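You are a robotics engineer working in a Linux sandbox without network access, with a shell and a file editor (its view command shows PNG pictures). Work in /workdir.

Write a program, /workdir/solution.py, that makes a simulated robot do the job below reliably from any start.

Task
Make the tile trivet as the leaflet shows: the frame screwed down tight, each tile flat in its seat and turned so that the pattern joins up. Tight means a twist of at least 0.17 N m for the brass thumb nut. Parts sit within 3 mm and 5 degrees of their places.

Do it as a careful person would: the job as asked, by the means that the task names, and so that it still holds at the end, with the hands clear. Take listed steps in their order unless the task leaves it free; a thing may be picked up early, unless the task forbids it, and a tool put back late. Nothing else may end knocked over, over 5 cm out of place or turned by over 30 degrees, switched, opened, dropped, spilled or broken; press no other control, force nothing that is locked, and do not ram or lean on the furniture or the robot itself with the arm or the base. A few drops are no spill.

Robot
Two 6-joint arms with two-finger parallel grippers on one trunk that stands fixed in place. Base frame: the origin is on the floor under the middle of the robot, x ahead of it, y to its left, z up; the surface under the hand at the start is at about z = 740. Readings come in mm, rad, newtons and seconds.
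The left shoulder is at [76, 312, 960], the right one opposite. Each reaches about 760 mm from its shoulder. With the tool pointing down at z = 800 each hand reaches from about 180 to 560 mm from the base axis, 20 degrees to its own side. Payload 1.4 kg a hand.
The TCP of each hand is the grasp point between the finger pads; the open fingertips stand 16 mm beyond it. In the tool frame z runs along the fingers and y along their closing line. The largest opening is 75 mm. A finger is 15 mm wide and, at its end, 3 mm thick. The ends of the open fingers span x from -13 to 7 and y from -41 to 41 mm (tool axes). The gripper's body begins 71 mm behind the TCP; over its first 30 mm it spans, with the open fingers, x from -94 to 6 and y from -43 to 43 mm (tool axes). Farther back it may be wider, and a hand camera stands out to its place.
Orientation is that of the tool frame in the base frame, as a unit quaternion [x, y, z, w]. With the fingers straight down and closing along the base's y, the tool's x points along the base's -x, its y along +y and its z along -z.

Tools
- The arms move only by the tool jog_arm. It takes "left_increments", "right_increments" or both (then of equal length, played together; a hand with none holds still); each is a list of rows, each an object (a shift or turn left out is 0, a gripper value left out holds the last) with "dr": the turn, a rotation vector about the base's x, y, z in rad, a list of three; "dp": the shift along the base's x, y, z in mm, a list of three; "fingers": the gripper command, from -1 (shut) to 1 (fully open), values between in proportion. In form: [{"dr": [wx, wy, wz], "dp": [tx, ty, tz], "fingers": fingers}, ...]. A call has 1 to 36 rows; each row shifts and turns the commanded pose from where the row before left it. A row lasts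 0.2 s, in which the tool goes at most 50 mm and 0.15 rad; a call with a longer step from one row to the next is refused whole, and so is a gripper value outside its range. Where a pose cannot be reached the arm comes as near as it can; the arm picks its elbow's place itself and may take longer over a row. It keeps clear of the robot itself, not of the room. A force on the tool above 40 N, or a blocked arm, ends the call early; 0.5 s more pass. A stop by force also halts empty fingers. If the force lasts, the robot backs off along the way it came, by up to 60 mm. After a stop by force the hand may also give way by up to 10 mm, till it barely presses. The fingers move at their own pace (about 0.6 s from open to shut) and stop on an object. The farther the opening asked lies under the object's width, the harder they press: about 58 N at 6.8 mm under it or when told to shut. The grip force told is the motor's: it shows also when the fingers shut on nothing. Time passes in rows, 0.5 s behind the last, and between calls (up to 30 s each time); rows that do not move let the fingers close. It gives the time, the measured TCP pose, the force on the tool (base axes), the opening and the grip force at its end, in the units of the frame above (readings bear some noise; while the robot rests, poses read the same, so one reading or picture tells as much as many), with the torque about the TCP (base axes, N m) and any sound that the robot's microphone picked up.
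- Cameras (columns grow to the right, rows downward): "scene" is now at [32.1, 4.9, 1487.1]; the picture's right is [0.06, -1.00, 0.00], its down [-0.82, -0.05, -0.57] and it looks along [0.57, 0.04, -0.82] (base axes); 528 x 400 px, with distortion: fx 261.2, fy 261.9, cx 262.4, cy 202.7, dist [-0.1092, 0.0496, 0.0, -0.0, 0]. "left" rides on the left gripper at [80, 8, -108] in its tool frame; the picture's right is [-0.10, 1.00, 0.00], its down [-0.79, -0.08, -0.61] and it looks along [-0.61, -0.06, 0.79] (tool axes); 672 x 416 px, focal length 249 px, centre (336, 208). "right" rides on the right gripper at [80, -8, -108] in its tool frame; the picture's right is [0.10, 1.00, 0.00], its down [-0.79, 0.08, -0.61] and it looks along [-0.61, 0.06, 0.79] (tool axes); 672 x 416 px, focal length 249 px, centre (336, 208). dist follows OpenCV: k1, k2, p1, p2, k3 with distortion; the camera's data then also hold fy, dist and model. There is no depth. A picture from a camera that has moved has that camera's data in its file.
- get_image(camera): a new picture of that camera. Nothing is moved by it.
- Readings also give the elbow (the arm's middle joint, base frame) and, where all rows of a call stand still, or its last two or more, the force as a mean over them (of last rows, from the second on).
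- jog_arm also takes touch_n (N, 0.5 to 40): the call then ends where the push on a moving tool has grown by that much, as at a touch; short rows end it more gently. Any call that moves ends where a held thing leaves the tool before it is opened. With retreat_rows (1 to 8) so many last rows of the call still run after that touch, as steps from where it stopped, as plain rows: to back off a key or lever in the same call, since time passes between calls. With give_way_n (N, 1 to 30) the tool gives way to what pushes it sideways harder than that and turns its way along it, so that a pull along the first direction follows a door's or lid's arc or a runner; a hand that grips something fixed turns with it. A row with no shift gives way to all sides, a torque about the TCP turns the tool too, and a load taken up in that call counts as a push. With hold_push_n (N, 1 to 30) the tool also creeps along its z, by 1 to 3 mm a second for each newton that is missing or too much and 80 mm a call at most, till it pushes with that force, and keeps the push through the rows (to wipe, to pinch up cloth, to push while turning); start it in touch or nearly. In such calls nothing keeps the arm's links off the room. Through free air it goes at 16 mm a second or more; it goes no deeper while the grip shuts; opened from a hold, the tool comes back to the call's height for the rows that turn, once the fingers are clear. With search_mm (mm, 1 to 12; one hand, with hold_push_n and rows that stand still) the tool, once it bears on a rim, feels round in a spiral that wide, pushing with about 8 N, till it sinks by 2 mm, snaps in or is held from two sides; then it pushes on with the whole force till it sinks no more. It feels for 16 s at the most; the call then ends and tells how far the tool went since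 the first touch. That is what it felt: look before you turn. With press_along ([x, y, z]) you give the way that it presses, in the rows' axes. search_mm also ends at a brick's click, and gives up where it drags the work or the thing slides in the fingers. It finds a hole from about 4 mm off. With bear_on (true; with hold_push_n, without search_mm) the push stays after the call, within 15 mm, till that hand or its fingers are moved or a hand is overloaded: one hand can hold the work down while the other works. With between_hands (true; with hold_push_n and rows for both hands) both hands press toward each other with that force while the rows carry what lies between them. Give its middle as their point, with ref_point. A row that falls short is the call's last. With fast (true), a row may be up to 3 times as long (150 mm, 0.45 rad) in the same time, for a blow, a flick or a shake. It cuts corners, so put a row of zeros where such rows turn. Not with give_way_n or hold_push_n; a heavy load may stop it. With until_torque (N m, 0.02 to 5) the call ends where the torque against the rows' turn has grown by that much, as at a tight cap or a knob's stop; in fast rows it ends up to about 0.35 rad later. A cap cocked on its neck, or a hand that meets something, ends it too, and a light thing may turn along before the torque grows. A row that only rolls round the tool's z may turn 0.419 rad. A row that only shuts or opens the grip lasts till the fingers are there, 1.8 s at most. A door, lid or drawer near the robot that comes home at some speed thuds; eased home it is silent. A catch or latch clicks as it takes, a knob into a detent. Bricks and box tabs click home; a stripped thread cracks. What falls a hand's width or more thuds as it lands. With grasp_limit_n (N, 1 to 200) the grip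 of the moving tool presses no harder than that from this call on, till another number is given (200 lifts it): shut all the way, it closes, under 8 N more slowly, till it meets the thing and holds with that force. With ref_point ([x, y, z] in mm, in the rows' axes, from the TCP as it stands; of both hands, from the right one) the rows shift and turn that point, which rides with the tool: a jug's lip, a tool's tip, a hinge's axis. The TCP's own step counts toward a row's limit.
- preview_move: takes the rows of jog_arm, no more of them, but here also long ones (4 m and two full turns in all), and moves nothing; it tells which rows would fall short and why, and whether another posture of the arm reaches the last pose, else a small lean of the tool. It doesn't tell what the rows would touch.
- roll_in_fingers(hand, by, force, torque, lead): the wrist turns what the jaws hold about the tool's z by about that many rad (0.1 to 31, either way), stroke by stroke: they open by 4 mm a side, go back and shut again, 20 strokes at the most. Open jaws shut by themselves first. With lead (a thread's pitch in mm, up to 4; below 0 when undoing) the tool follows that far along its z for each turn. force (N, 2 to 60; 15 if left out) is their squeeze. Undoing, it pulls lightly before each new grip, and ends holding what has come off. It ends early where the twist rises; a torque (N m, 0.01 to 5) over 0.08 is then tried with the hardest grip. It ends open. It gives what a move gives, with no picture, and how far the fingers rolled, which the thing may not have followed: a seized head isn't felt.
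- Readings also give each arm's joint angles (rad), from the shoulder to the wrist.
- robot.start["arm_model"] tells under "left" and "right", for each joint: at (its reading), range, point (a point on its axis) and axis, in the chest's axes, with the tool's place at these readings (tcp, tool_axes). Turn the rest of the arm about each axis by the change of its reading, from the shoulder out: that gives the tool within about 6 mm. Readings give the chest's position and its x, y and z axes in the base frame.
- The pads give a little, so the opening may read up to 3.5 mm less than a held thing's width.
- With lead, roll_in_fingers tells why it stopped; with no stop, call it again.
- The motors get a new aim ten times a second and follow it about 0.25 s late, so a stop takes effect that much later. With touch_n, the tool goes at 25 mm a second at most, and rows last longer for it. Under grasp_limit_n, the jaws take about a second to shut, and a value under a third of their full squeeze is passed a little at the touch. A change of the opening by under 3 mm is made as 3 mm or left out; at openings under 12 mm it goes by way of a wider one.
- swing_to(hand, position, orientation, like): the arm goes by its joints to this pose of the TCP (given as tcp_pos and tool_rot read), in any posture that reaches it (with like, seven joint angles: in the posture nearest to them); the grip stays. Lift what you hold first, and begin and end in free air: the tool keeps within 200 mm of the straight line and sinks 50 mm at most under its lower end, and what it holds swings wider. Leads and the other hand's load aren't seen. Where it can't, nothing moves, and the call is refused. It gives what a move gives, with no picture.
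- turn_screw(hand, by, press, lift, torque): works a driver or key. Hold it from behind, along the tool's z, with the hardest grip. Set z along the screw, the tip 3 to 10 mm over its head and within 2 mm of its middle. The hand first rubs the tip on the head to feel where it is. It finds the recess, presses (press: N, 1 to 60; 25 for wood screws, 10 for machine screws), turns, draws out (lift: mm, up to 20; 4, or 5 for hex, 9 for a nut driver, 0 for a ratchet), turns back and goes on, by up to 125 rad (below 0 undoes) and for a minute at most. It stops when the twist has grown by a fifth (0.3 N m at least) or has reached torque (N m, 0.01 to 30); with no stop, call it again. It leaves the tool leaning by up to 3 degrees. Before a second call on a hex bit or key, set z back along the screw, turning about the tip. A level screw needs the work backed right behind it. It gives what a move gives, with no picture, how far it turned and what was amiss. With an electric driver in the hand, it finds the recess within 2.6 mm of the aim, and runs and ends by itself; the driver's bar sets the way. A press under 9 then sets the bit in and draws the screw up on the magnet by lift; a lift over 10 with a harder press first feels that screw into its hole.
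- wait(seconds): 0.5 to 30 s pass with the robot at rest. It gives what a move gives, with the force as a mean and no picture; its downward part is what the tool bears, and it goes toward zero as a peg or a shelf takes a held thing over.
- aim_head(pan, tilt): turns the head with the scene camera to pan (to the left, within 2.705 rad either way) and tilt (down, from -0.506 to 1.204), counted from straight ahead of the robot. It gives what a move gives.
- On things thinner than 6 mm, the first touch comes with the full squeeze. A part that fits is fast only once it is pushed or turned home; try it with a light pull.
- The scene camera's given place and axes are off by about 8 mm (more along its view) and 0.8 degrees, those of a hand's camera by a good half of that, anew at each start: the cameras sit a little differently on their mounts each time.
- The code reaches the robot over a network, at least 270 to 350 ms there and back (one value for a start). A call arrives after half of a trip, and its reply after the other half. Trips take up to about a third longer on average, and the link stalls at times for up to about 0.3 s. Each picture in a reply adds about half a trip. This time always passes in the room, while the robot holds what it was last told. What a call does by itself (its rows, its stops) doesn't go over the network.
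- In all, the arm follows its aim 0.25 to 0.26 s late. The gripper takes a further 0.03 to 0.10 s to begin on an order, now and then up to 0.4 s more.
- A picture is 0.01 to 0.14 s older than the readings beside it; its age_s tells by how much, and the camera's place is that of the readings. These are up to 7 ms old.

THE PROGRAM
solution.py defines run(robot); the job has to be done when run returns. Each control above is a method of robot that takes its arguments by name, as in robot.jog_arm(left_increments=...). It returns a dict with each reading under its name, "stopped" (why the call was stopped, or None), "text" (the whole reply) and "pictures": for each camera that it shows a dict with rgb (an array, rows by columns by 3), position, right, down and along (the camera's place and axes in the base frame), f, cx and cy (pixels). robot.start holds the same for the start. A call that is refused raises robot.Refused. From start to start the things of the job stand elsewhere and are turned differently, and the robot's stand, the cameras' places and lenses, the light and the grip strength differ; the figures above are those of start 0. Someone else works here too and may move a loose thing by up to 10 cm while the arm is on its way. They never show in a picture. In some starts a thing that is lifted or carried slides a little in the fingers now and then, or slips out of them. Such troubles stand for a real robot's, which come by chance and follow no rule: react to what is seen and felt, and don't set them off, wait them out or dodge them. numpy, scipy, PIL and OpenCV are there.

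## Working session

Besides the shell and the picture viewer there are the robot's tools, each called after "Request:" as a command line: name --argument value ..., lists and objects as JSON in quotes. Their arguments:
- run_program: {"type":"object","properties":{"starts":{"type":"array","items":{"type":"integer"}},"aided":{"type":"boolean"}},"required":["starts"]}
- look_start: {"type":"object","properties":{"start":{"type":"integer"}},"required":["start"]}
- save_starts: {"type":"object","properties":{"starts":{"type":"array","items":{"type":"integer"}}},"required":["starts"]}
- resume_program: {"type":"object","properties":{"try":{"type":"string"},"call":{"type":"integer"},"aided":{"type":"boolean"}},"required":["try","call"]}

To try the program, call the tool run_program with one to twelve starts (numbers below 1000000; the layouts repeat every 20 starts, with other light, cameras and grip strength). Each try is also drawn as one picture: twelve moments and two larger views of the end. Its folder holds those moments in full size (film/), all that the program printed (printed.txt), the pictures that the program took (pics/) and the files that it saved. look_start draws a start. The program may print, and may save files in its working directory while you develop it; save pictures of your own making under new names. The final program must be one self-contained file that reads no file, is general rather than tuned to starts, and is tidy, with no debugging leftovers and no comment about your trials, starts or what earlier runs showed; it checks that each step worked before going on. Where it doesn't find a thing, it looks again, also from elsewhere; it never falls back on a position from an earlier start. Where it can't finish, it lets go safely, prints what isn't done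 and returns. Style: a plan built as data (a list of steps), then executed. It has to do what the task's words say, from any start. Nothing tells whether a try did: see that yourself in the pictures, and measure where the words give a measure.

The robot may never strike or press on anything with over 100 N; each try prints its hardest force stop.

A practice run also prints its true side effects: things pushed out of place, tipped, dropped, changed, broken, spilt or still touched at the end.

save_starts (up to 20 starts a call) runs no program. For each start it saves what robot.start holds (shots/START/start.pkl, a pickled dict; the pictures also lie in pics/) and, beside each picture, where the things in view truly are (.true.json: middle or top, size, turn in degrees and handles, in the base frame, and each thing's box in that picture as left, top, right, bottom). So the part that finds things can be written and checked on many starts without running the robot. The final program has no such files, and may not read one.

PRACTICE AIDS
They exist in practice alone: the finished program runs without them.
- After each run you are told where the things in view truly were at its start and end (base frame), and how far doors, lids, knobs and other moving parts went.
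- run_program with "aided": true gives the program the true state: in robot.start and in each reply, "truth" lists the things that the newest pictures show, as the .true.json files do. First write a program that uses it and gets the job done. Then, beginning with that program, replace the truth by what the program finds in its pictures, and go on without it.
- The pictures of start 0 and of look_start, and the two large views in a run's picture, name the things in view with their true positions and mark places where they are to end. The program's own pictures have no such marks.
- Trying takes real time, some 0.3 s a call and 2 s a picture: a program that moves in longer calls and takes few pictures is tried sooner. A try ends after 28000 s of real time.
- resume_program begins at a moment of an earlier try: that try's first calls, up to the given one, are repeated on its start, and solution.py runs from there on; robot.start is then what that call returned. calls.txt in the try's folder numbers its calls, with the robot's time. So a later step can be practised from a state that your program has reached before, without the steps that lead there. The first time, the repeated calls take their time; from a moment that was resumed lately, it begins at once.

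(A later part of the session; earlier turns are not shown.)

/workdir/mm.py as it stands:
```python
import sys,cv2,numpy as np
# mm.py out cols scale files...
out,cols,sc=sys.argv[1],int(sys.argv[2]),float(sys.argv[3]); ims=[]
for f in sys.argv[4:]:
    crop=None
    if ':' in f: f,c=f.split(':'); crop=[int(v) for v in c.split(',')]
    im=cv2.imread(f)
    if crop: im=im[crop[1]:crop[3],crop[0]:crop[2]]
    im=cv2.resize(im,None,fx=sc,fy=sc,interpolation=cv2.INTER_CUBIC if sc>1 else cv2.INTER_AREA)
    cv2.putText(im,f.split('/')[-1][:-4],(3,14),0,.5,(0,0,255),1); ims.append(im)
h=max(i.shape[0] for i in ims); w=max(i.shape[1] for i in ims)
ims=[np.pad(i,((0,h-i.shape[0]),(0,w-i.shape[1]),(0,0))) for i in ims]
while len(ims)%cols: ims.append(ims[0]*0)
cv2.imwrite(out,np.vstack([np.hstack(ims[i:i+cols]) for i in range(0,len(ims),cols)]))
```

View /workdir/v/o.png

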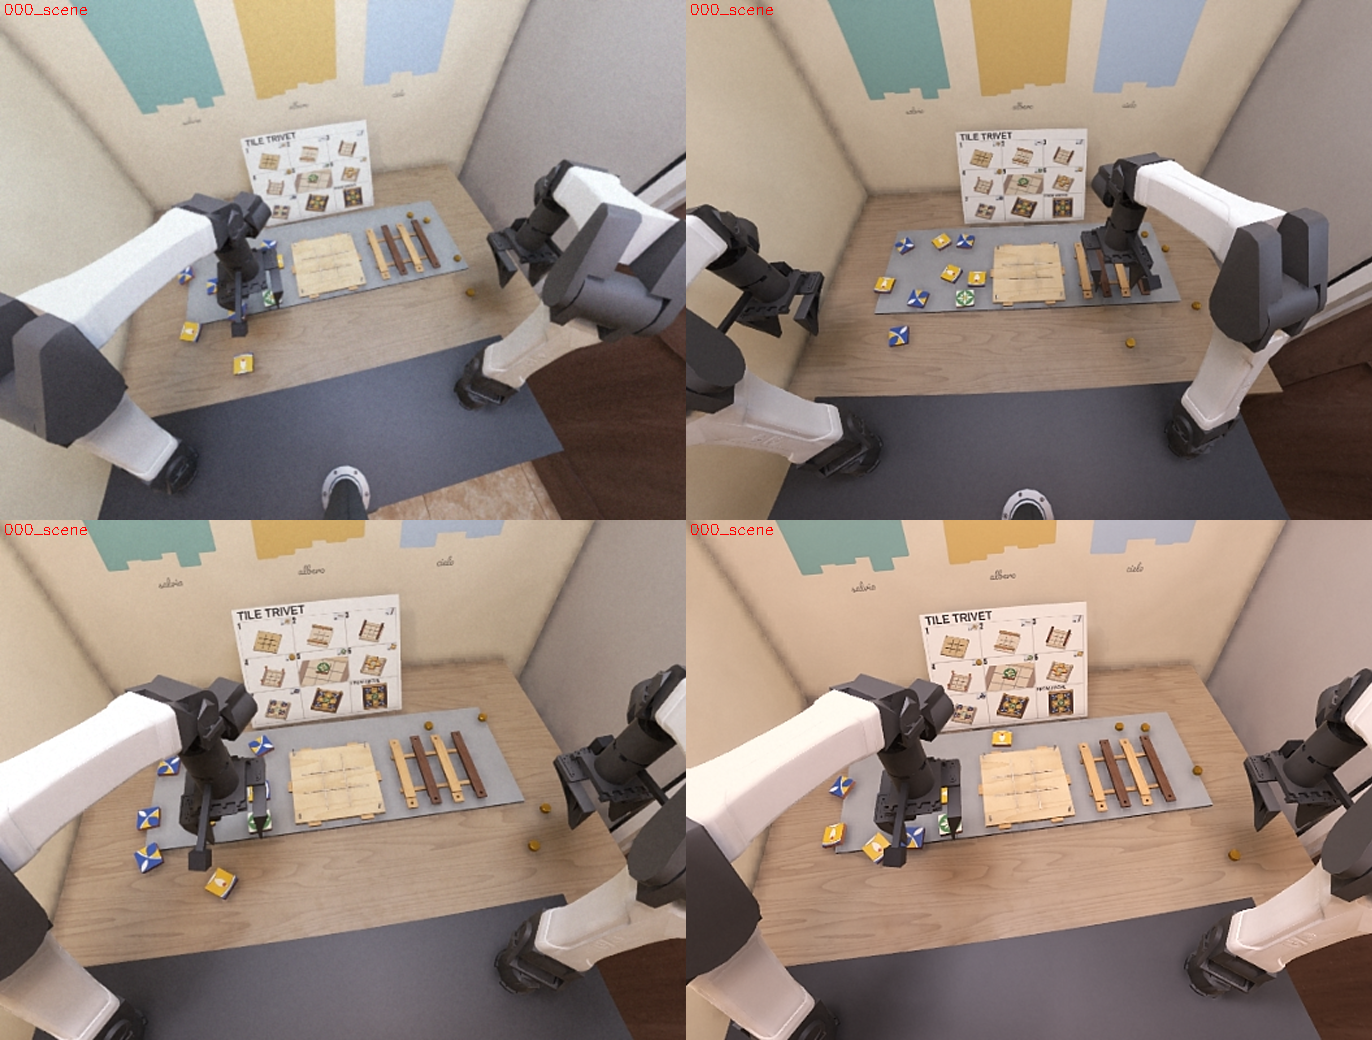

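Request:
run_program --starts '[0,1,4,5,11,14,17,19]' --aided true

```text
start 0: the program ran to its end; ended at 2504 s after 1255 calls; force stops 0; side effects: none; picture: runs/025_start0/film.png
truly, at the start (base frame, mm): light frame rail middle [533.0, -143.0, 760.0], turned 0.0 degrees; light frame rail middle [533.0, -255.0, 760.0], turned 0.0 degrees; dark frame rail middle [533.0, -199.0, 760.0], turned 0.0 degrees; dark frame rail middle [533.0, -311.0, 760.0], turned 0.0 degrees; middle tile middle [466.0, 195.0, 754.0], turned 91.0 degrees; edge tile middle [364.0, 341.0, 746.0], turned -4.0 degrees; edge tile middle [505.0, 303.0, 754.0], turned -94.0 degrees; edge tile middle [530.0, 208.0, 754.0], turned -178.0 degrees; edge tile middle [631.0, 179.0, 754.0], turned -75.0 degrees; corner tile middle [528.0, 480.0, 752.0], turned -139.0 degrees; corner tile middle [490.0, 392.0, 754.0], turned -80.0 degrees; corner tile middle [691.0, 287.0, 754.0], turned 180.0 degrees; corner tile middle [574.0, 368.0, 754.0], turned -9.0 degrees; brass thumb nut middle [441.0, -407.0, 756.0], turned -55.0 degrees; brass thumb nut middle [512.0, -416.0, 756.0], turned 60.0 degrees; brass thumb nut middle [590.0, -398.0, 756.0], turned 38.0 degrees
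truly, at the end (base frame, mm): light frame rail middle [441.0, 25.0, 763.0], turned 90.0 degrees; light frame rail middle [625.0, 25.0, 763.0], turned 90.0 degrees; dark frame rail middle [533.0, -67.0, 763.0], turned 0.0 degrees; dark frame rail middle [533.0, 116.0, 763.0], turned 0.0 degrees; middle tile middle [533.0, 25.0, 764.0], turned 90.0 degrees; edge tile middle [534.0, 79.0, 764.0], turned 0.0 degrees; edge tile middle [586.0, 25.0, 764.0], turned -90.0 degrees; edge tile middle [479.0, 25.0, 764.0], turned 90.0 degrees; edge tile middle [532.0, -29.0, 764.0], turned 180.0 degrees; corner tile middle [479.0, 79.0, 764.0], turned 90.0 degrees; corner tile middle [587.0, -30.0, 764.0], turned -90.0 degrees; corner tile middle [480.0, -28.0, 764.0], turned 180.0 degrees; corner tile middle [586.0, 77.0, 764.0], turned 0.0 degrees; brass thumb nut middle [624.0, 115.0, 777.0], turned -4.0 degrees; brass thumb nut middle [624.0, -67.0, 777.0], turned 64.0 degrees; brass thumb nut middle [442.0, 116.0, 777.0], turned 88.0 degrees
The trivet is made.
calls 1255 time 2503.8 cpu 124

start 1: the program ran to its end; ended at 2862 s after 1423 calls; force stops 0; side effects: none; picture: runs/025_start1/film.png
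truly, at the start (base frame, mm): light frame rail middle [533.0, -243.0, 760.0], turned 0.0 degrees; light frame rail middle [533.0, -355.0, 760.0], turned 0.0 degrees; dark frame rail middle [533.0, -299.0, 760.0], turned 0.0 degrees; dark frame rail middle [533.0, -411.0, 760.0], turned 0.0 degrees; middle tile middle [448.0, 108.0, 754.0], turned -86.0 degrees; edge tile middle [410.0, 270.0, 753.0], turned 130.0 degrees; edge tile middle [454.0, 375.0, 753.0], turned 87.0 degrees; edge tile middle [530.0, 108.0, 754.0], turned -178.0 degrees; edge tile middle [688.0, -36.0, 754.0], turned -99.0 degrees; corner tile middle [424.0, 194.0, 754.0], turned -97.0 degrees; corner tile middle [528.0, 258.0, 754.0], turned 178.0 degrees; corner tile middle [651.0, 220.0, 754.0], turned -139.0 degrees; corner tile middle [589.0, 375.0, 753.0], turned 57.0 degrees; brass thumb nut middle [509.0, -515.0, 756.0], turned -99.0 degrees; brass thumb nut middle [279.0, -510.0, 748.0], turned 109.0 degrees; brass thumb nut middle [670.0, -429.0, 756.0], turned -122.0 degrees
truly, at the end (base frame, mm): light frame rail middle [626.0, -75.0, 763.0], turned 89.0 degrees; light frame rail middle [442.0, -73.0, 763.0], turned 90.0 degrees; dark frame rail middle [534.0, 17.0, 763.0], turned 0.0 degrees; dark frame rail middle [534.0, -165.0, 763.0], turned -1.0 degrees; middle tile middle [533.0, -74.0, 764.0], turned -91.0 degrees; edge tile middle [534.0, -20.0, 764.0], turned 0.0 degrees; edge tile middle [587.0, -75.0, 764.0], turned -90.0 degrees; edge tile middle [533.0, -127.0, 764.0], turned 180.0 degrees; edge tile middle [711.0, -20.0, 754.0], turned -102.0 degrees; corner tile middle [425.0, 194.0, 754.0], turned -97.0 degrees; corner tile middle [529.0, 258.0, 754.0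], turned 178.0 degrees; corner tile middle [652.0, 220.0, 754.0], turned -139.0 degrees; corner tile middle [591.0, 383.0, 752.0], turned 61.0 degrees; brass thumb nut middle [624.0, -166.0, 777.0], turned -94.0 degrees; brass thumb nut middle [442.0, -165.0, 777.0], turned 155.0 degrees; brass thumb nut middle [626.0, 16.0, 777.0], turned -118.0 degrees
Could not fetch what lies behind the base: the fingers missed the edge tile.
Could not put on the far right nut: the fingers missed the thumb nut.
Could not put on the near right nut: the thumb nut does not go in.
Could not put on the near right nut: the thumb nut has been moved.
Could not lay the near tile: no hand can take a edge tile.
Could not lay the near tile: no hand can take a edge tile.
Could not lay the near tile: no hand can take a edge tile.
Could not lay the near tile: no hand can take a edge tile.
Could not lay the near tile: no hand can take a edge tile.
Could not lay the near tile: no hand can take a edge tile.
Not done: lay the near tile; lay the far left tile; lay the far right tile; lay the near left tile; lay the near right tile; check that the tiles lie flat.
calls 1423 time 2861.7 cpu 244

start 4: the program ran to its end; ended at 3528 s after 1633 calls; force stops 0; side effects: none; picture: runs/025_start4/film.png
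truly, at the start (base frame, mm): light frame rail middle [533.0, -243.0, 760.0], turned 0.0 degrees; light frame rail middle [533.0, -355.0, 760.0], turned 0.0 degrees; dark frame rail middle [533.0, -299.0, 760.0], turned 0.0 degrees; dark frame rail middle [533.0, -411.0, 760.0], turned 0.0 degrees; middle tile middle [448.0, 108.0, 754.0], turned -86.0 degrees; edge tile middle [392.0, 350.0, 751.0], turned 160.0 degrees; edge tile middle [272.0, 204.0, 746.0], turned -93.0 degrees; edge tile middle [572.0, 87.0, 754.0], turned -1.0 degrees; edge tile middle [612.0, 194.0, 754.0], turned -88.0 degrees; corner tile middle [424.0, 213.0, 754.0], turned 170.0 degrees; corner tile middle [530.0, 280.0, 754.0], turned -87.0 degrees; corner tile middle [642.0, 104.0, 754.0], turned -107.0 degrees; corner tile middle [594.0, 380.0, 752.0], turned -71.0 degrees; brass thumb nut middle [328.0, -480.0, 748.0], turned 130.0 degrees; brass thumb nut middle [451.0, -493.0, 756.0], turned -113.0 degrees; brass thumb nut middle [668.0, -410.0, 756.0], turned -30.0 degrees
truly, at the end (base frame, mm): light frame rail middle [625.0, -75.0, 763.0], turned 90.0 degrees; light frame rail middle [442.0, -75.0, 763.0], turned 90.0 degrees; dark frame rail middle [533.0, 16.0, 763.0], turned 0.0 degrees; dark frame rail middle [533.0, -165.0, 763.0], turned 0.0 degrees; middle tile middle [533.0, -76.0, 764.0], turned -90.0 degrees; edge tile middle [588.0, -75.0, 764.0], turned -90.0 degrees; edge tile middle [479.0, -75.0, 764.0], turned 90.0 degrees; edge tile middle [533.0, -22.0, 764.0], turned 0.0 degrees; edge tile middle [534.0, -128.0, 764.0], turned -180.0 degrees; corner tile middle [587.0, -128.0, 764.0], turned -90.0 degrees; corner tile middle [586.0, -21.0, 764.0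], turned 0.0 degrees; corner tile middle [480.0, -128.0, 764.0], turned -180.0 degrees; corner tile middle [480.0, -22.0, 764.0], turned 90.0 degrees; brass thumb nut middle [625.0, -166.0, 777.0], turned 139.0 degrees; brass thumb nut middle [624.0, 16.0, 777.0], turned -104.0 degrees; brass thumb nut middle [443.0, -166.0, 777.0], turned -65.0 degrees
Could not put on the far left nut: the thumb nut does not go in.
Could not put on the far left nut: the far left nut is not in its seat.
Could not put on the near left nut: the thumb nut does not go in.
Could not lay the far tile: the fingers missed the edge tile.
Could not lay the far tile: the edge tile is not where it was.
Could not lay the far tile: the right arm was stopped in row 5 (right hand): the held thing left the tool; the commanded pose is now the measured one.
Could not lay the near tile: the fingers missed the edge tile.
The trivet is made.
calls 1633 time 3528.0 cpu 304

start 5: the program ran to its end; ended at 3114 s after 1561 calls; force stops 0; side effects: none; picture: runs/025_start5/film.png
truly, at the start (base frame, mm): light frame rail middle [533.0, -243.0, 760.0], turned 0.0 degrees; light frame rail middle [533.0, -355.0, 760.0], turned 0.0 degrees; dark frame rail middle [533.0, -299.0, 760.0], turned 0.0 degrees; dark frame rail middle [533.0, -411.0, 760.0], turned 0.0 degrees; middle tile middle [448.0, 108.0, 754.0], turned -86.0 degrees; edge tile middle [406.0, 330.0, 753.0], turned 158.0 degrees; edge tile middle [530.0, 194.0, 754.0], turned -93.0 degrees; edge tile middle [530.0, 108.0, 754.0], turned -178.0 degrees; edge tile middle [692.0, 19.0, 754.0], turned -163.0 degrees; corner tile middle [503.0, 353.0, 754.0], turned -18.0 degrees; corner tile middle [450.0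, 199.0, 754.0], turned -169.0 degrees; corner tile middle [612.0, 169.0, 754.0], turned 5.0 degrees; corner tile middle [711.0, 262.0, 754.0], turned 76.0 degrees; brass thumb nut middle [400.0, -458.0, 748.0], turned 143.0 degrees; brass thumb nut middle [446.0, -561.0, 748.0], turned 15.0 degrees; brass thumb nut middle [685.0, -419.0, 756.0], turned -59.0 degrees
truly, at the end (base frame, mm): light frame rail middle [443.0, -74.0, 763.0], turned 90.0 degrees; light frame rail middle [626.0, -75.0, 763.0], turned 90.0 degrees; dark frame rail middle [534.0, 17.0, 763.0], turned 0.0 degrees; dark frame rail middle [534.0, -165.0, 763.0], turned 0.0 degrees; middle tile middle [534.0, -75.0, 764.0], turned -90.0 degrees; edge tile middle [587.0, -74.0, 764.0], turned -90.0 degrees; edge tile middle [534.0, -20.0, 764.0], turned 0.0 degrees; edge tile middle [534.0, -127.0, 764.0], turned 180.0 degrees; edge tile middle [720.0, -9.0, 754.0], turned -164.0 degrees; corner tile middle [504.0, 353.0, 754.0], turned -18.0 degrees; corner tile middle [451.0, 199.0, 754.0], turned -169.0 degrees; corner tile middle [613.0, 169.0, 754.0], turned 5.0 degrees; corner tile middle [712.0, 262.0, 754.0], turned 76.0 degrees; brass thumb nut middle [443.0, 17.0, 777.0], turned -170.0 degrees; brass thumb nut middle [625.0, -165.0, 777.0], turned 18.0 degrees; brass thumb nut middle [443.0, -165.0, 777.0], turned -3.0 degrees
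Could not tighten the far left nut: the far left nut does not come tight.
Could not tighten the far left nut: the base is not where it was.
Could not put on the near right nut: the thumb nut does not go in.
Could not lay the left tile: the fingers missed the edge tile.
Could not lay the left tile: the fingers missed the edge tile.
Could not lay the near tile: the fingers missed the edge tile.
Could not lay the near tile: the fingers missed the edge tile.
Could not lay the near tile: no hand can take a edge tile.
Could not lay the near tile: no hand can take a edge tile.
Could not lay the near tile: no hand can take a edge tile.
Could not lay the near tile: no hand can take a edge tile.
Not done: lay the near tile; lay the far left tile; lay the far right tile; lay the near left tile; lay the near right tile; check that the tiles lie flat.
calls 1561 time 3114.1 cpu 237

start 11: the program ran to its end; ended at 1708 s after 861 calls; force stops 0; side effects: none; picture: runs/025_start11/film.png
truly, at the start (base frame, mm): light frame rail middle [533.0, -193.0, 760.0], turned 0.0 degrees; light frame rail middle [533.0, -305.0, 760.0], turned 0.0 degrees; dark frame rail middle [533.0, -249.0, 760.0], turned 0.0 degrees; dark frame rail middle [533.0, -361.0, 760.0], turned 0.0 degrees; middle tile middle [431.0, 136.0, 754.0], turned 153.0 degrees; edge tile middle [457.0, 394.0, 754.0], turned 170.0 degrees; edge tile middle [530.0, 244.0, 754.0], turned -93.0 degrees; edge tile middle [540.0, 129.0, 754.0], turned 80.0 degrees; edge tile middle [677.0, 252.0, 754.0], turned 145.0 degrees; corner tile middle [317.0, 335.0, 746.0], turned 71.0 degrees; corner tile middle [404.0, 238.0, 752.0], turned -10.0 degrees; corner tile middle [612.0, 158.0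, 754.0], turned -94.0 degrees; corner tile middle [607.0, 377.0, 754.0], turned 81.0 degrees; brass thumb nut middle [443.0, -518.0, 748.0], turned 163.0 degrees; brass thumb nut middle [395.0, -400.0, 751.0], turned -82.0 degrees; brass thumb nut middle [535.0, -484.0, 751.0], turned 81.0 degrees
truly, at the end (base frame, mm): light frame rail middle [442.0, -24.0, 763.0], turned 90.0 degrees; light frame rail middle [625.0, -25.0, 763.0], turned 90.0 degrees; dark frame rail middle [532.0, -116.0, 764.0], turned 0.0 degrees; dark frame rail middle [533.0, 66.0, 764.0], turned 0.0 degrees; middle tile middle [431.0, 136.0, 754.0], turned 153.0 degrees; edge tile middle [457.0, 394.0, 754.0], turned 170.0 degrees; edge tile middle [530.0, 244.0, 754.0], turned -93.0 degrees; edge tile middle [540.0, 129.0, 754.0], turned 80.0 degrees; edge tile middle [677.0, 252.0, 754.0], turned 145.0 degrees; corner tile middle [317.0, 335.0, 746.0], turned 71.0 degrees; corner tile middle [400.0, 238.0, 751.0], turned -5.0 degrees; corner tile middle [612.0, 158.0, 754.0], turned -94.0 degrees; corner tile middle [607.0, 377.0, 754.0], turned 81.0 degrees; brass thumb nut middle [625.0, 65.0, 777.0], turned -171.0 degrees; brass thumb nut middle [623.0, -117.0, 777.0], turned -35.0 degrees; brass thumb nut middle [339.0, 47.0, 748.0], turned 153.0 degrees
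Could not put on the far right nut: the right arm was stopped in row 5 (right hand): the held thing left the tool; the commanded pose is now the measured one.
Could not put on the near left nut: the thumb nut does not go in.
Could not put on the near left nut: the right arm was stopped in row 12 (right hand): the held thing left the tool; the commanded pose is now the measured one.
Could not put on the near left nut: no hand can take the thumb nut.
Could not put on the near left nut: no hand can take the thumb nut.
Could not put on the near left nut: the thumb nut has been moved.
Could not put on the near left nut: no hand can take the thumb nut.
Not done: put on the near left nut; tighten the near left nut; put on the near right nut; tighten the near right nut; lay the middle tile; lay the far tile; lay the left tile; lay the right tile; lay the near tile; lay the far left tile; lay the far right tile; lay the near left tile; lay the near right tile; check that the tiles lie flat.
calls 861 time 1708.3 cpu 126

start 14: the program ran to its end; ended at 4091 s after 2008 calls; force stops 0; side effects: none; picture: runs/025_start14/film.png
truly, at the start (base frame, mm): light frame rail middle [533.0, -243.0, 760.0], turned 0.0 degrees; light frame rail middle [533.0, -355.0, 760.0], turned 0.0 degrees; dark frame rail middle [533.0, -299.0, 760.0], turned 0.0 degrees; dark frame rail middle [533.0, -411.0, 760.0], turned 0.0 degrees; middle tile middle [448.0, 108.0, 754.0], turned -86.0 degrees; edge tile middle [468.0, 242.0, 754.0], turned -63.0 degrees; edge tile middle [317.0, 193.0, 746.0], turned 146.0 degrees; edge tile middle [530.0, 108.0, 754.0], turned -178.0 degrees; edge tile middle [624.0, 216.0, 754.0], turned -68.0 degrees; corner tile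 middle [493.0, 367.0, 754.0], turned 6.0 degrees; corner tile middle [394.0, 354.0, 751.0], turned 114.0 degrees; corner tile middle [670.0, 99.0, 754.0], turned -153.0 degrees; corner tile middle [640.0, 335.0, 754.0], turned -94.0 degrees; brass thumb nut middle [297.0, -489.0, 748.0], turned 31.0 degrees; brass thumb nut middle [384.0, -559.0, 748.0], turned 58.0 degrees; brass thumb nut middle [672.0, -350.0, 756.0], turned -60.0 degrees
truly, at the end (base frame, mm): light frame rail middle [442.0, -74.0, 763.0], turned 90.0 degrees; light frame rail middle [625.0, -75.0, 763.0], turned 90.0 degrees; dark frame rail middle [534.0, 16.0, 763.0], turned 0.0 degrees; dark frame rail middle [533.0, -166.0, 763.0], turned 0.0 degrees; middle tile middle [533.0, -75.0, 764.0], turned -90.0 degrees; edge tile middle [586.0, -76.0, 764.0], turned -90.0 degrees; edge tile middle [533.0, -21.0, 764.0], turned 0.0 degrees; edge tile middle [534.0, -128.0, 764.0], turned 180.0 degrees; edge tile middle [479.0, -75.0, 764.0], turned 89.0 degrees; corner tile middle [588.0, -23.0, 764.0], turned 0.0 degrees; corner tile middle [587.0, -128.0, 764.0], turned -90.0 degrees; corner tile middle [479.0, -128.0, 764.0], turned 180.0 degrees; corner tile middle [479.0, -22.0, 764.0], turned 90.0 degrees; brass thumb nut middle [443.0, 16.0, 777.0], turned 113.0 degrees; brass thumb nut middle [624.0, -167.0, 777.0], turned 80.0 degrees; brass thumb nut middle [625.0, 15.0, 777.0], turned -77.0 degrees
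Could not put on the near rail: the right arm was stopped in row 4 (right hand): the held thing left the tool; the commanded pose is now the measured one.
Could not put on the near rail: the right arm was stopped in row 6 (right hand): the held thing left the tool; the commanded pose is now the measured one.
Could not put on the right rail: the dark rail does not go in.
Could not tighten the far left nut: the base is not where it was.
Could not put on the near right nut: the thumb nut does not go in.
Could not lay the near tile: the right arm was stopped in row 6 (right hand): the held thing left the tool; the commanded pose is now the measured one.
Could not lay the far left tile: the left arm was stopped in row 7 (left hand): the held thing left the tool; the commanded pose is now the measured one.
Could not lay the near left tile: the right arm was stopped in row 6 (right hand): the held thing left the tool; the commanded pose is now the measured one.
Could not lay the near left tile: the fingers missed the corner tile.
Could not lay the near left tile: the right arm was stopped in row 6 (right hand): the held thing left the tool; the commanded pose is now the measured one.
Could not lay the near left tile: the fingers missed the corner tile.
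Could not lay the near right tile: the left arm was stopped in row 6 (left hand): the held thing left the tool; the commanded pose is now the measured one.
Could not lay the near right tile: the left arm was stopped in row 5 (left hand): the held thing left the tool; the commanded pose is now the measured one.
The trivet is made.
calls 2008 time 4091.2 cpu 401

start 17: the program ran to its end; ended at 4431 s after 2271 calls; force stops 0; side effects: none; picture: runs/025_start17/film.png
truly, at the start (base frame, mm): light frame rail middle [533.0, -93.0, 760.0], turned 0.0 degrees; light frame rail middle [533.0, -205.0, 760.0], turned 0.0 degrees; dark frame rail middle [533.0, -149.0, 760.0], turned 0.0 degrees; dark frame rail middle [533.0, -261.0, 760.0], turned 0.0 degrees; middle tile middle [430.0, 235.0, 754.0], turned 9.0 degrees; edge tile middle [453.0, 463.0, 754.0], turned 67.0 degrees; edge tile middle [317.0, 332.0, 746.0], turned -118.0 degrees; edge tile middle [515.0, 232.0, 754.0], turned 73.0 degrees; edge tile middle [699.0, 341.0, 754.0], turned 131.0 degrees; corner tile middle [442.0, 317.0, 754.0], turned -57.0 degrees; corner tile middle [530.0, 356.0, 754.0], turned -121.0 degrees; corner tile middle [680.0, 19.0, 754.0], turned 98.0 degrees; corner tile middle [621.0, 460.0, 754.0], turned -122.0 degrees; brass thumb nut middle [267.0, -337.0, 748.0], turned -172.0 degrees; brass thumb nut middle [367.0, -249.0, 748.0], turned -50.0 degrees; brass thumb nut middle [536.0, -380.0, 749.0], turned 179.0 degrees
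truly, at the end (base frame, mm): light frame rail middle [626.0, 75.0, 763.0], turned -90.0 degrees; light frame rail middle [442.0, 76.0, 763.0], turned 90.0 degrees; dark frame rail middle [534.0, 166.0, 763.0], turned 0.0 degrees; dark frame rail middle [533.0, -16.0, 763.0], turned 180.0 degrees; middle tile middle [533.0, 75.0, 764.0], turned 0.0 degrees; edge tile middle [533.0, 22.0, 764.0], turned 180.0 degrees; edge tile middle [586.0, 75.0, 764.0], turned -90.0 degrees; edge tile middle [535.0, 129.0, 764.0], turned 0.0 degrees; edge tile middle [479.0, 76.0, 764.0], turned 90.0 degrees; corner tile middle [588.0, 21.0, 764.0], turned -90.0 degrees; corner tile middle [479.0, 128.0, 764.0], turned 90.0 degrees; corner tile middle [587.0, 129.0, 764.0], turned 0.0 degrees; corner tile middle [481.0, 22.0, 764.0], turned 180.0 degrees; brass thumb nut middle [625.0, 165.0, 777.0], turned -137.0 degrees; brass thumb nut middle [443.0, 166.0, 777.0], turned 64.0 degrees; brass thumb nut middle [442.0, -16.0, 777.0], turned -123.0 degrees
Could not fetch what lies behind the base: the corner tile is not where it was.
Could not fetch what lies behind the base: the corner tile has been moved.
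Could not put on the left rail: the dark rail has been moved.
Could not put on the left rail: the dark rail does not go in.
Could not put on the left rail: the dark rail does not go in.
Could not put on the right rail: the dark rail does not go in.
Could not put on the right rail: the dark rail does not go in.
Could not put on the far right nut: the thumb nut does not go in.
Could not put on the far right nut: the thumb nut does not go in.
Could not put on the far right nut: the far right nut is not in its seat.
Could not put on the far right nut: the thumb nut does not go in.
Could not put on the near left nut: the thumb nut does not go in.
Could not tighten the near left nut: the near left nut does not come tight.
Could not lay the far right tile: the left arm was stopped in row 10 (left hand): the held thing left the tool; the commanded pose is now the measured one.
The trivet is made.
calls 2271 time 4430.8 cpu 358

start 19: the program ran to its end; ended at 3396 s after 1678 calls; force stops 0; side effects: none; picture: runs/025_start19/film.png
truly, at the start (base frame, mm): light frame rail middle [533.0, -143.0, 760.0], turned 0.0 degrees; light frame rail middle [533.0, -255.0, 760.0], turned 0.0 degrees; dark frame rail middle [533.0, -199.0, 760.0], turned 0.0 degrees; dark frame rail middle [533.0, -311.0, 760.0], turned 0.0 degrees; middle tile middle [448.0, 208.0, 754.0], turned -86.0 degrees; edge tile middle [435.0, 451.0, 754.0], turned -44.0 degrees; edge tile middle [527.0, 476.0, 753.0], turned -153.0 degrees; edge tile middle [530.0, 208.0, 754.0], turned -178.0 degrees; edge tile middle [701.0, 267.0, 754.0], turned -73.0 degrees; corner tile middle [348.0, 308.0, 746.0], turned 139.0 degrees; corner tile middle [530.0, 380.0, 754.0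], turned -87.0 degrees; corner tile middle [687.0, 131.0, 754.0], turned -171.0 degrees; corner tile middle [644.0, 433.0, 754.0], turned 121.0 degrees; brass thumb nut middle [327.0, -478.0, 748.0], turned -105.0 degrees; brass thumb nut middle [479.0, -413.0, 756.0], turned -157.0 degrees; brass thumb nut middle [575.0, -430.0, 749.0], turned 180.0 degrees
truly, at the end (base frame, mm): light frame rail middle [625.0, 25.0, 763.0], turned -90.0 degrees; light frame rail middle [442.0, 26.0, 763.0], turned 90.0 degrees; dark frame rail middle [532.0, -66.0, 763.0], turned -1.0 degrees; dark frame rail middle [533.0, 117.0, 763.0], turned 0.0 degrees; middle tile middle [533.0, 26.0, 764.0], turned -90.0 degrees; edge tile middle [586.0, 24.0, 764.0], turned -90.0 degrees; edge tile middle [479.0, 26.0, 764.0], turned 90.0 degrees; edge tile middle [533.0, 79.0, 764.0], turned 0.0 degrees; edge tile middle [533.0, -29.0, 764.0], turned 179.0 degrees; corner tile middle [338.0, 162.0, 746.0], turned -114.0 degrees; corner tile middle [588.0, 75.0, 766.0], turned 0.0 degrees; corner tile middle [687.0, 131.0, 754.0], turned -171.0 degrees; corner tile middle [342.0, 57.0, 746.0], turned -86.0 degrees; brass thumb nut middle [442.0, -65.0, 777.0], turned -35.0 degrees; brass thumb nut middle [625.0, 116.0, 777.0], turned -102.0 degrees; brass thumb nut middle [624.0, -66.0, 777.0], turned -144.0 degrees
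Could not put on the far right nut: the thumb nut does not go in.
Could not put on the far right nut: the thumb nut does not go in.
Could not lay the far left tile: the far left tile does not sit in its seat.
Could not lay the far left tile: the far left tile does not sit in its seat.
Could not lay the far left tile: the corner tile does not go in.
Could not lay the far left tile: the corner tile does not go in.
Could not lay the far left tile: the corner tile does not go in.
Could not lay the far left tile: the corner tile does not go in.
Not done: lay the far left tile; lay the far right tile; lay the near left tile; lay the near right tile; check that the tiles lie flat.
calls 1678 time 3396.3 cpu 261
```

```bash
cd /workdir; cp -r src src_bak6; ls runs/025_start0 runs/025_start0/film | head -60 | tr '\n' ' '
```

```text
runs/025_start0: calls.txt film film.png log.txt pics printed.txt rec.pkl solution.py state1018.pkl state1054.pkl state106.pkl state1083.pkl state1128.pkl state1148.pkl state1184.pkl state1212.pkl state1248.pkl state1250.pkl state1254.pkl state1255.pkl state193.pkl state22.pkl state250.pkl state300.pkl state38.pkl state4.pkl state40.pkl state469.pkl state525.pkl state7.pkl state70.pkl state707.pkl state734.pkl state829.pkl state864.pkl state960.pkl state981.pkl  runs/025_start0/film: 00_0s.png 01_52s.png 02_144s.png 03_240s.png 04_373s.png 05_576s.png 06_879s.png 07_1083s.png 08_1337s.png 09_1645s.png 10_2255s.png 11_2504s.png 
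```

View /workdir/runs/025_start0/film.png

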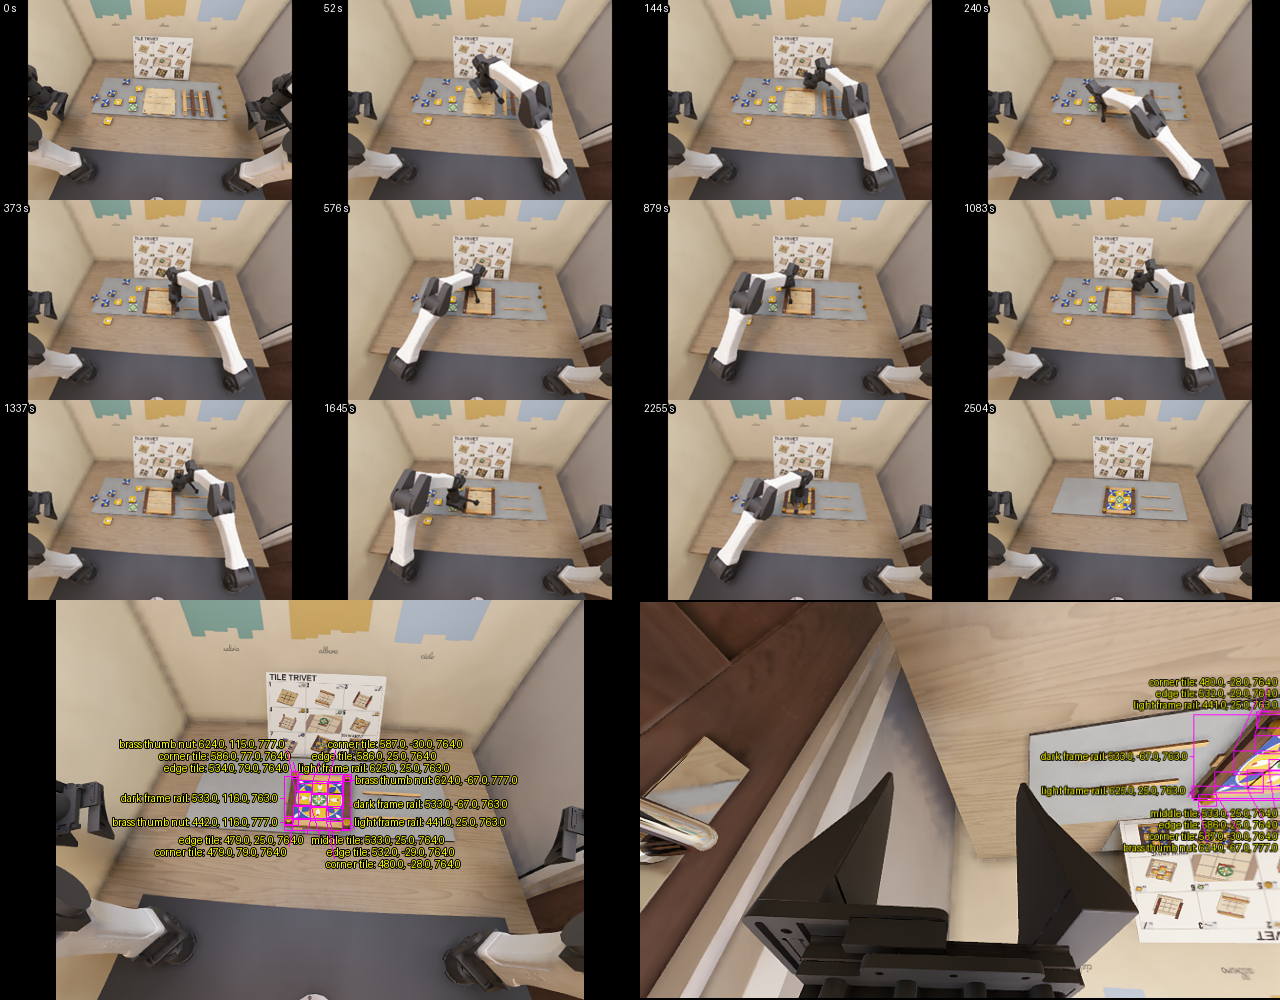

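```bash
cd /workdir; ls runs/025_start0/pics | tail -n 3; f0=$(ls runs/025_start0/pics/*.png | tail -n 1);  f1=$(ls runs/025_start14/pics/*.png | tail -n 1); python3 mm.py v/o.png 2 1.0 $f0 $f1; for s in 0 4 14 17; do echo "== $s"; grep -B7 "CHECKPOINT.*tighten" runs/025_start$s/log.txt | grep -E "felt|turned|end|CHECK" | cut -c12-70 | tr '\n' '|' | sed 's/  */ /g; s/CHECKPOINT [0-9]* tighten the \([a-z ]*\)|/\1\n/g; s/\[[^]|]*\]*//g'; done
```

```text
990_right.png
997_right.json
997_right.png
== 0
 turned -52 height -1.7| felt 0.38 0.29  22.6| turned -17 height -1.2| felt 0.42 0.33  22.3| turned -17 height -2.0|far left nut
 turned -28 height -2.2| felt 0.45 0.36  22.6| turned -15 height -2.4| felt 0.43 0.34  22.6| turned -16 height -2.7|far right nut
 turned -199 height -2.2| felt 0.48 0.42  22.3| turned -15 height -2.5| felt 0.43 0.37  22.3| turned -15 height -2.8|near left nut
 turned -171 height -0.6| felt 0.43 0.36  22.3| turned -15 height -1.1| felt 0.43 0.36  22.3| turned -15 height -1.2|near right nut
== 4
 turned -29 height -2.8| felt 0.35 0.27  22.4| turned -16 height -2.8| felt 0.38 0.3  22.4| turned -17 height -1.8|far left nut
 turned -53 height -2.4| felt 0.39 0.3  22.4| turned -16 height -2.6| felt 0.45 0.36  22.4| turned -16 height -3.1|far right nut
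 turned -59 height 0.6| felt 0.33 0.26  22.8| turned -15 height 0.5| felt 0.27 0.2  22.4| turned -16 height 0.5|near left nut
 turned -59 height -1.3| felt 0.45 0.38  22.8| turned -14 height -1.5| felt 0.4 0.33  22.4| turned -15 height -1.3|near right nut
== 14
 felt 0.49 0.39  22.5| turned -17 height -2.0| felt 0.48 0.33  22.5| turned -17 height -2.0|far left nut
 felt 0.38 0.29  22.5| turned -16 height -0.8| felt 0.31 0.22  22.5| turned -16 height -0.9|far right nut
 turned -186 height -0.4| felt 0.41 0.34  22.5| turned -15 height -0.7| felt 0.39 0.32  22.8| turned -16 height -0.7|near left nut
 turned -163 height -1.4| felt 0.47 0.39  22.5| turned -14 height -2.2| felt 0.47 0.39  22.5| turned -14 height -1.8|near right nut
== 17
 felt 0.44 0.37  22.4| turned -16 height -2.8| felt 0.35 0.27  22.4| turned -17 height -1.6|far left nut
 felt 0.3 0.21  22.8| turned -16 height -1.3| felt 0.36 0.27  22.8| turned -17 height -1.5|far right nut
 turned -16 height 1.6| felt 0.39 0.24  22.4| turned -16 height 1.5| felt 0.39 0.24  22.4| turned -16 height 1.5|near left nut
 turned -30 height 0.1| felt 0.36 0.29  22.8| turned -16 height 0.4| felt 0.34 0.27  22.8| turned -16 height 0.5|near right nut
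```

View /workdir/v/o.png

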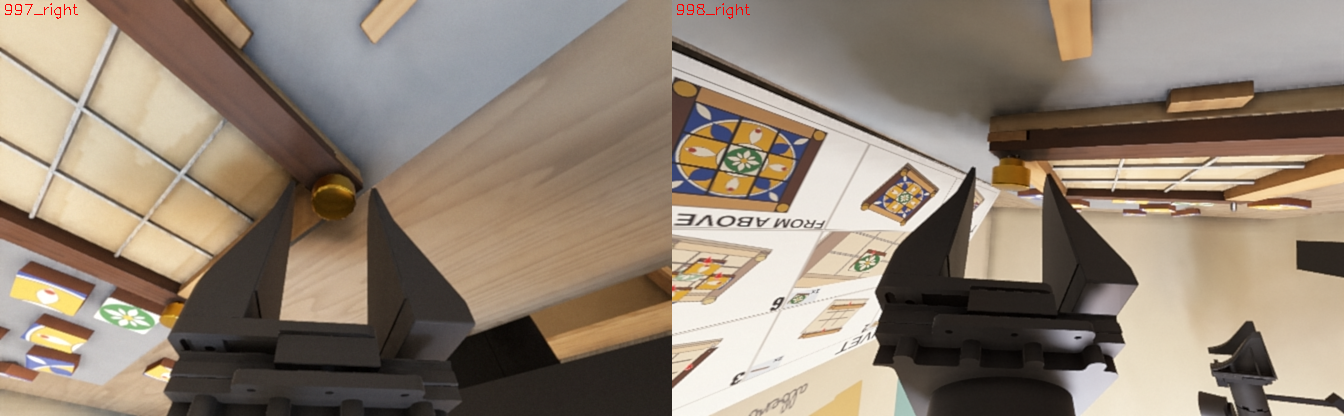

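```bash
cd /workdir; f0=$(ls -v runs/025_start0/pics/*.png | tail -n 1);  f1=$(ls -v runs/025_start14/pics/*.png | tail -n 1); python3 mm.py v/o.png 2 1.0 $f0 $f1; sed -n '/calibrate the right/,/fetch what lies behind the base$/p' runs/025_start1/log.txt | grep -v found | cut -c1-190; echo; grep -A14 "TAKE edge.*rough" runs/025_start5/log.txt | grep -v "found" | cut -c1-190 | tail -n 32
```

```text
  38    75 CHECKPOINT 38 calibrate the right hand
  40    81   board moved [0.0 0.0 0.0 | -0.0 0.0 -0.0] 0.88
  40    81 TAKE edge tile right lean49 side0 az15 tip[-16.5  -9.5  -2. ] rough to [ 330. -180.] cost11.4
  42   107   with right lean49 side0 az20 tip[-16.5  -9.5  -2. ] rough to [ 330. -180.] cost12.3 [686.0 -49.7 754.9 | 0.2 -0.6 -10.0] true edge t [688.0, -36.0, 754.0] yaw-99.0 tilt0
  44   110   tip off [0.3 1.6 2.7 | 0.4 -0.3 -0.2]
  46   112   tip off [-0.8 0.9 1.4 | -0.0 -0.1 0.1]
  48   114   tip off [-0.7 -1.1 0.8 | -0.3 -0.1 -0.1]
  50   116   tip off [-1.6 -0.4 0.5 | -0.2 0.2 0.1]
  51   118   closed 0.0 31.1
  51   118 TROUBLE fetch what lies behind the base : the fingers missed the edge tile 
  59   135   board moved [0.0 0.0 0.0 | -0.0 -0.0 -0.0] 0.89
  59   135 CHECKPOINT 59 fetch what lies behind the base

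1494  2934 TAKE edge tile left lean49 side0 az-15 tip[ -9.5 -16.5  -2. ] rough to [330. -60.] cost14.2
1497  2954   with left lean49 side0 az-28 tip[-13.4 -13.4  -2. ] rough to [290.   0.] cost13.9 [701.6 24.0 753.8 | -0.5 -0.3 -72.8] true edge t [693.0, 19.0, 754.0] yaw-163.0 tilt0
1499  2956   tip off [-3.5 1.6 -0.3 | 0.0 0.5 -0.9]
1501  2958   tip off [-0.6 1.1 14.9 | -0.6 -0.0 0.1]
1503  2961   tip off [7.5 -1.9 5.7 | -0.5 -1.2 1.9]
1505  2964   tip off [3.3 -5.4 7.5 | -0.9 -1.2 -0.0]
1507  2966   tip off [2.3 -4.9 7.6 | -0.9 -1.1 -0.3]
1509  2971   closed 0.0 38.5
1509  2971 TROUBLE lay the near tile : the fingers missed the edge tile 
1517  2987   board moved [0.9 1.2 0.0 | -0.0 0.0 -0.0] 0.92
1517  2987 TAKE edge tile left lean49 side0 az-15 tip[ -9.5 -16.5  -2. ] rough to [330. -60.] cost14.5
1519  3006   with left lean49 side0 az-23 tip[-5.7 -5.7 -2. ] rough to [330.  60.] cost15.1 [699.4 12.5 753.8 | -1.1 0.1 -68.2] true edge t [691.0, 7.0, 754.0] yaw-158.0 tilt0
1521  3009   tip off [-3.6 -0.7 -1.5 | -0.1 1.2 -0.9]
1523  3011   tip off [0.1 1.1 12.2 | 0.0 0.4 0.3]
1525  3014   tip off [3.9 0.2 -3.7 | 0.1 0.2 2.1]
1528  3017   tip off [-5.1 0.1 -0.7 | 0.5 1.1 -2.0]
1531  3021   tip off [1.8 -0.4 -0.2 | 0.1 0.5 1.2]
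1532  3024   closed 0.0 43.2
1532  3024 TROUBLE lay the near tile : the fingers missed the edge tile 
1540  3040   board moved [1.0 1.2 0.0 | -0.0 -0.0 -0.0] 0.92
```

View /workdir/v/o.png

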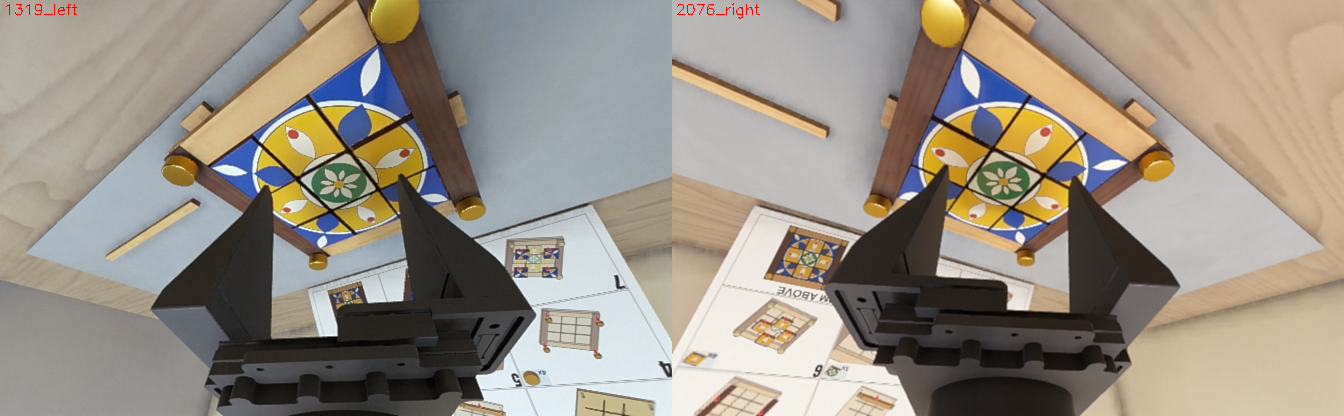

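```bash
cd /workdir; grep -c RUB runs/025_start*/log.txt; grep -B1 -A3 RUB runs/025_start*/log.txt | grep -v weak| sed 's/runs.025_start//; s/.log.txt//' | cut -c1-175 | head -n 70
```

```text
runs/025_start0/log.txt:2
runs/025_start1/log.txt:3
runs/025_start11/log.txt:0
runs/025_start14/log.txt:3
runs/025_start17/log.txt:2
runs/025_start19/log.txt:8
runs/025_start4/log.txt:4
runs/025_start5/log.txt:3
0-1179  2361   seated [1.3 -0.8 1.4 | -4.2 0.1 0.2] height 3.3 0.98 true corner [583.0, -29.0, 766.0] yaw-91.0 tilt5
0:1179  2361 RUB left lean 40
0-1182  2373   rubbed [4.5 -3.1 -1.2 | -0.7 -0.7 0.2] [1.2, -0.5, 0.8]
0-1184  2375   seated [1.0 0.0 0.2 | -0.4 0.4 -0.0] height 0.5 1.0 true corner [586.0, -29.0, 764.0] yaw-91.0 tilt0
0-1184  2375 CHECKPOINT 1184 lay the far right tile
--
0-1243  2473   seated [0.4 -3.1 1.8 | -4.7 0.3 -0.4] height 4.0 0.98 true corner [478.0, -25.0, 766.0] yaw180.0 tilt5
0:1243  2473 RUB left lean 24
0-1246  2485   rubbed [2.8 -2.4 -1.6 | -0.3 -0.6 0.3] [-0.2, 0.4, 1.9]
0-1248  2487   seated [-0.7 -0.0 0.3 | 0.0 0.1 -0.2] height 0.3 0.96 true corner [480.0, -28.0, 764.0] yaw180.0 tilt0
0-1248  2487 CHECKPOINT 1248 lay the near right tile
--
1- 265   440   seated [-0.7 0.1 1.1 | 2.9 1.0 -0.2] height 2.7 0.87 true dark f [533.0, -166.0, 766.0] yaw0.0 tilt9
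1: 265   440 RUB right lean 8
1- 268   450   rubbed [1.3 -2.2 -1.2 | -0.0 -0.5 -0.2] [0.2, 0.3, 2.0]
1- 270   453   seated [-2.2 -0.7 1.4 | 0.5 2.0 -0.5] height 4.7 0.97 true dark f [533.0, -166.0, 766.0] yaw0.0 tilt5
1: 270   453 RUB right lean 24
1- 273   464   rubbed [5.9 -0.7 3.4 | 0.2 -1.3 -0.2] [-2.1, 0.2, 2.4]
1- 275   467   seated [-1.3 -1.6 6.2 | 4.5 1.9 0.3] height 9.2 0.89 true dark f [534.0, -165.0, 766.0] yaw0.0 tilt14
1: 275   467 RUB right lean 8
1- 278   478   rubbed [2.3 -0.3 -6.2 | 0.1 -0.5 -0.1] [0.3, 0.0, -0.6]
1- 280   481   seated [0.3 0.3 0.1 | -0.1 0.1 -0.4] height 0.2 0.86 true dark f [534.0, -166.0, 763.0] yaw0.0 tilt0
1- 280   481 CHECKPOINT 280 put on the right rail
--
14- 145   294   seated [-0.6 -0.0 0.8 | 0.2 -0.9 -0.4] height 2.2 0.93 true light  [442.0, -76.0, 763.0] yaw90.0 tilt0
14: 145   294 RUB right lean 16
14- 148   307   rubbed [0.2 1.2 -0.5 | 0.6 -0.5 -0.1] [0.6, 0.3, 1.0]
14- 150   310   seated [-0.6 0.0 0.1 | 0.3 0.0 -0.2] height 0.2 0.96 true light  [442.0, -76.0, 763.0] yaw90.0 tilt0
14- 150   310 CHECKPOINT 150 put on the near rail
--
14-1746  3478   seated [-0.6 0.0 1.2 | 0.4 4.1 0.1] height 3.2 0.84 true corner [584.0, -21.0, 766.0] yaw-1.0 tilt5
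14:1746  3478 RUB left lean 40
14-1749  3491   rubbed [2.0 -3.0 -0.0 | -0.7 -1.0 -0.3] [2.2, -1.6, 0.9]
14-1751  3493   seated [-0.4 -0.9 1.1 | 0.0 0.8 -0.5] height 1.5 0.94 true corner [588.0, -23.0, 764.0] yaw-1.0 tilt0
14-1751  3493 CHECKPOINT 1751 lay the far left tile
--
14-1796  3609   seated [-0.3 -0.7 1.3 | -3.5 -0.6 -0.1] height 3.1 0.96 true corner [583.0, -128.0, 766.0] yaw-90.0 tilt5
14:1796  3609 RUB right lean 33
14-1799  3620   rubbed [1.1 1.5 -1.2 | 0.3 -0.5 -0.1] [-1.1, 0.6, -1.1]
14-1801  3623   seated [-0.3 0.6 0.4 | -0.3 -1.0 -0.7] height 0.9 1.0 true corner [587.0, -128.0, 764.0] yaw-91.0 tilt0
14-1801  3623 CHECKPOINT 1801 lay the far right tile
--
17-2189  4280   seated [-2.3 -0.2 1.8 | 0.1 4.5 -0.5] height 3.8 0.98 true corner [586.0, 25.0, 766.0] yaw-90.0 tilt5
17:2189  4280 RUB left lean 33
17-2192  4291   rubbed [4.0 -2.9 -1.9 | -0.6 -0.8 -0.1] [-1.2, 0.0, 0.2]
17-2194  4294   seated [0.3 1.2 0.2 | -0.3 0.2 -0.1] height 0.4 0.97 true corner [588.0, 21.0, 764.0] yaw-90.0 tilt0
17-2194  4294 CHECKPOINT 2194 lay the far right tile
--
17-2259  4398   seated [0.1 -2.8 2.3 | -4.5 -0.0 -0.3] height 4.3 0.95 true corner [479.0, 25.0, 766.0] yaw180.0 tilt5
17:2259  4398 RUB left lean 16
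17-2262  4411   rubbed [1.6 -1.2 -2.8 | -0.5 -0.5 0.1] [-2.0, 0.3, 1.1]
17-2264  4414   seated [-1.4 -1.0 0.9 | -1.0 -0.3 0.2] height 1.5 0.9 true corner [481.0, 22.0, 764.0] yaw180.0 tilt0
17-2264  4414 CHECKPOINT 2264 lay the near right tile
--
19- 133   247   seated [-1.6 -0.5 1.8 | 0.3 0.6 0.3] height 2.7 0.78 true dark f [533.0, 117.0, 763.0] yaw0.0 tilt0
19: 133   247 RUB left lean 8
19- 137   267   rubbed [1.0 -0.1 -1.5 | 0.1 -0.3 -0.3] [-1.4, 1.4, 1.8]
19- 139   270   seated [0.4 0.1 0.8 | -0.5 0.7 -0.3] height 1.9 0.91 true dark f [533.0, 117.0, 763.0] yaw0.0 tilt0
19: 139   270 RUB left lean 24
19- 142   281   rubbed [4.4 -1.2 1.1 | 0.0 -1.0 0.1] [4.5, -0.4, 1.3]
19- 144   284   seated [1.2 0.0 -1.6 | 0.1 -0.5 0.2] height -0.8 0.99 true dark f [533.0, 117.0, 763.0] yaw0.0 tilt0
19- 144   284 CHECKPOINT 144 put on the left rail
--
19-1336  2687   seated [1.5 -4.7 1.7 | -3.5 0.0 -0.1] height 3.3 1.0 true corner [588.0, 75.0, 766.0] yaw-1.0 tilt5
19:1336  2687 RUB left lean 33
19-1339  2699   rubbed [5.0 -2.9 1.2 | -0.5 -1.4 -0.5] [-0.8, 1.1, 1.8]
19-1341  2701   seated [0.3 -1.7 3.7 | -3.7 1.4 -0.6] height 5.9 0.97 true corner [588.0, 75.0, 766.0] yaw-1.0 tilt5
19:1341  2701 RUB left lean 33
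19-1344  2713   rubbed [2.8 -1.9 -0.6 | 0.1 -0.8 -0.2] [1.9, -0.3, 1.3]
19-1346  2716   seated [1.8 -4.8 1.9 | -4.0 0.1 0.0] height 3.7 1.0 true corner [589.0, 76.0, 766.0] yaw0.0 tilt5
```

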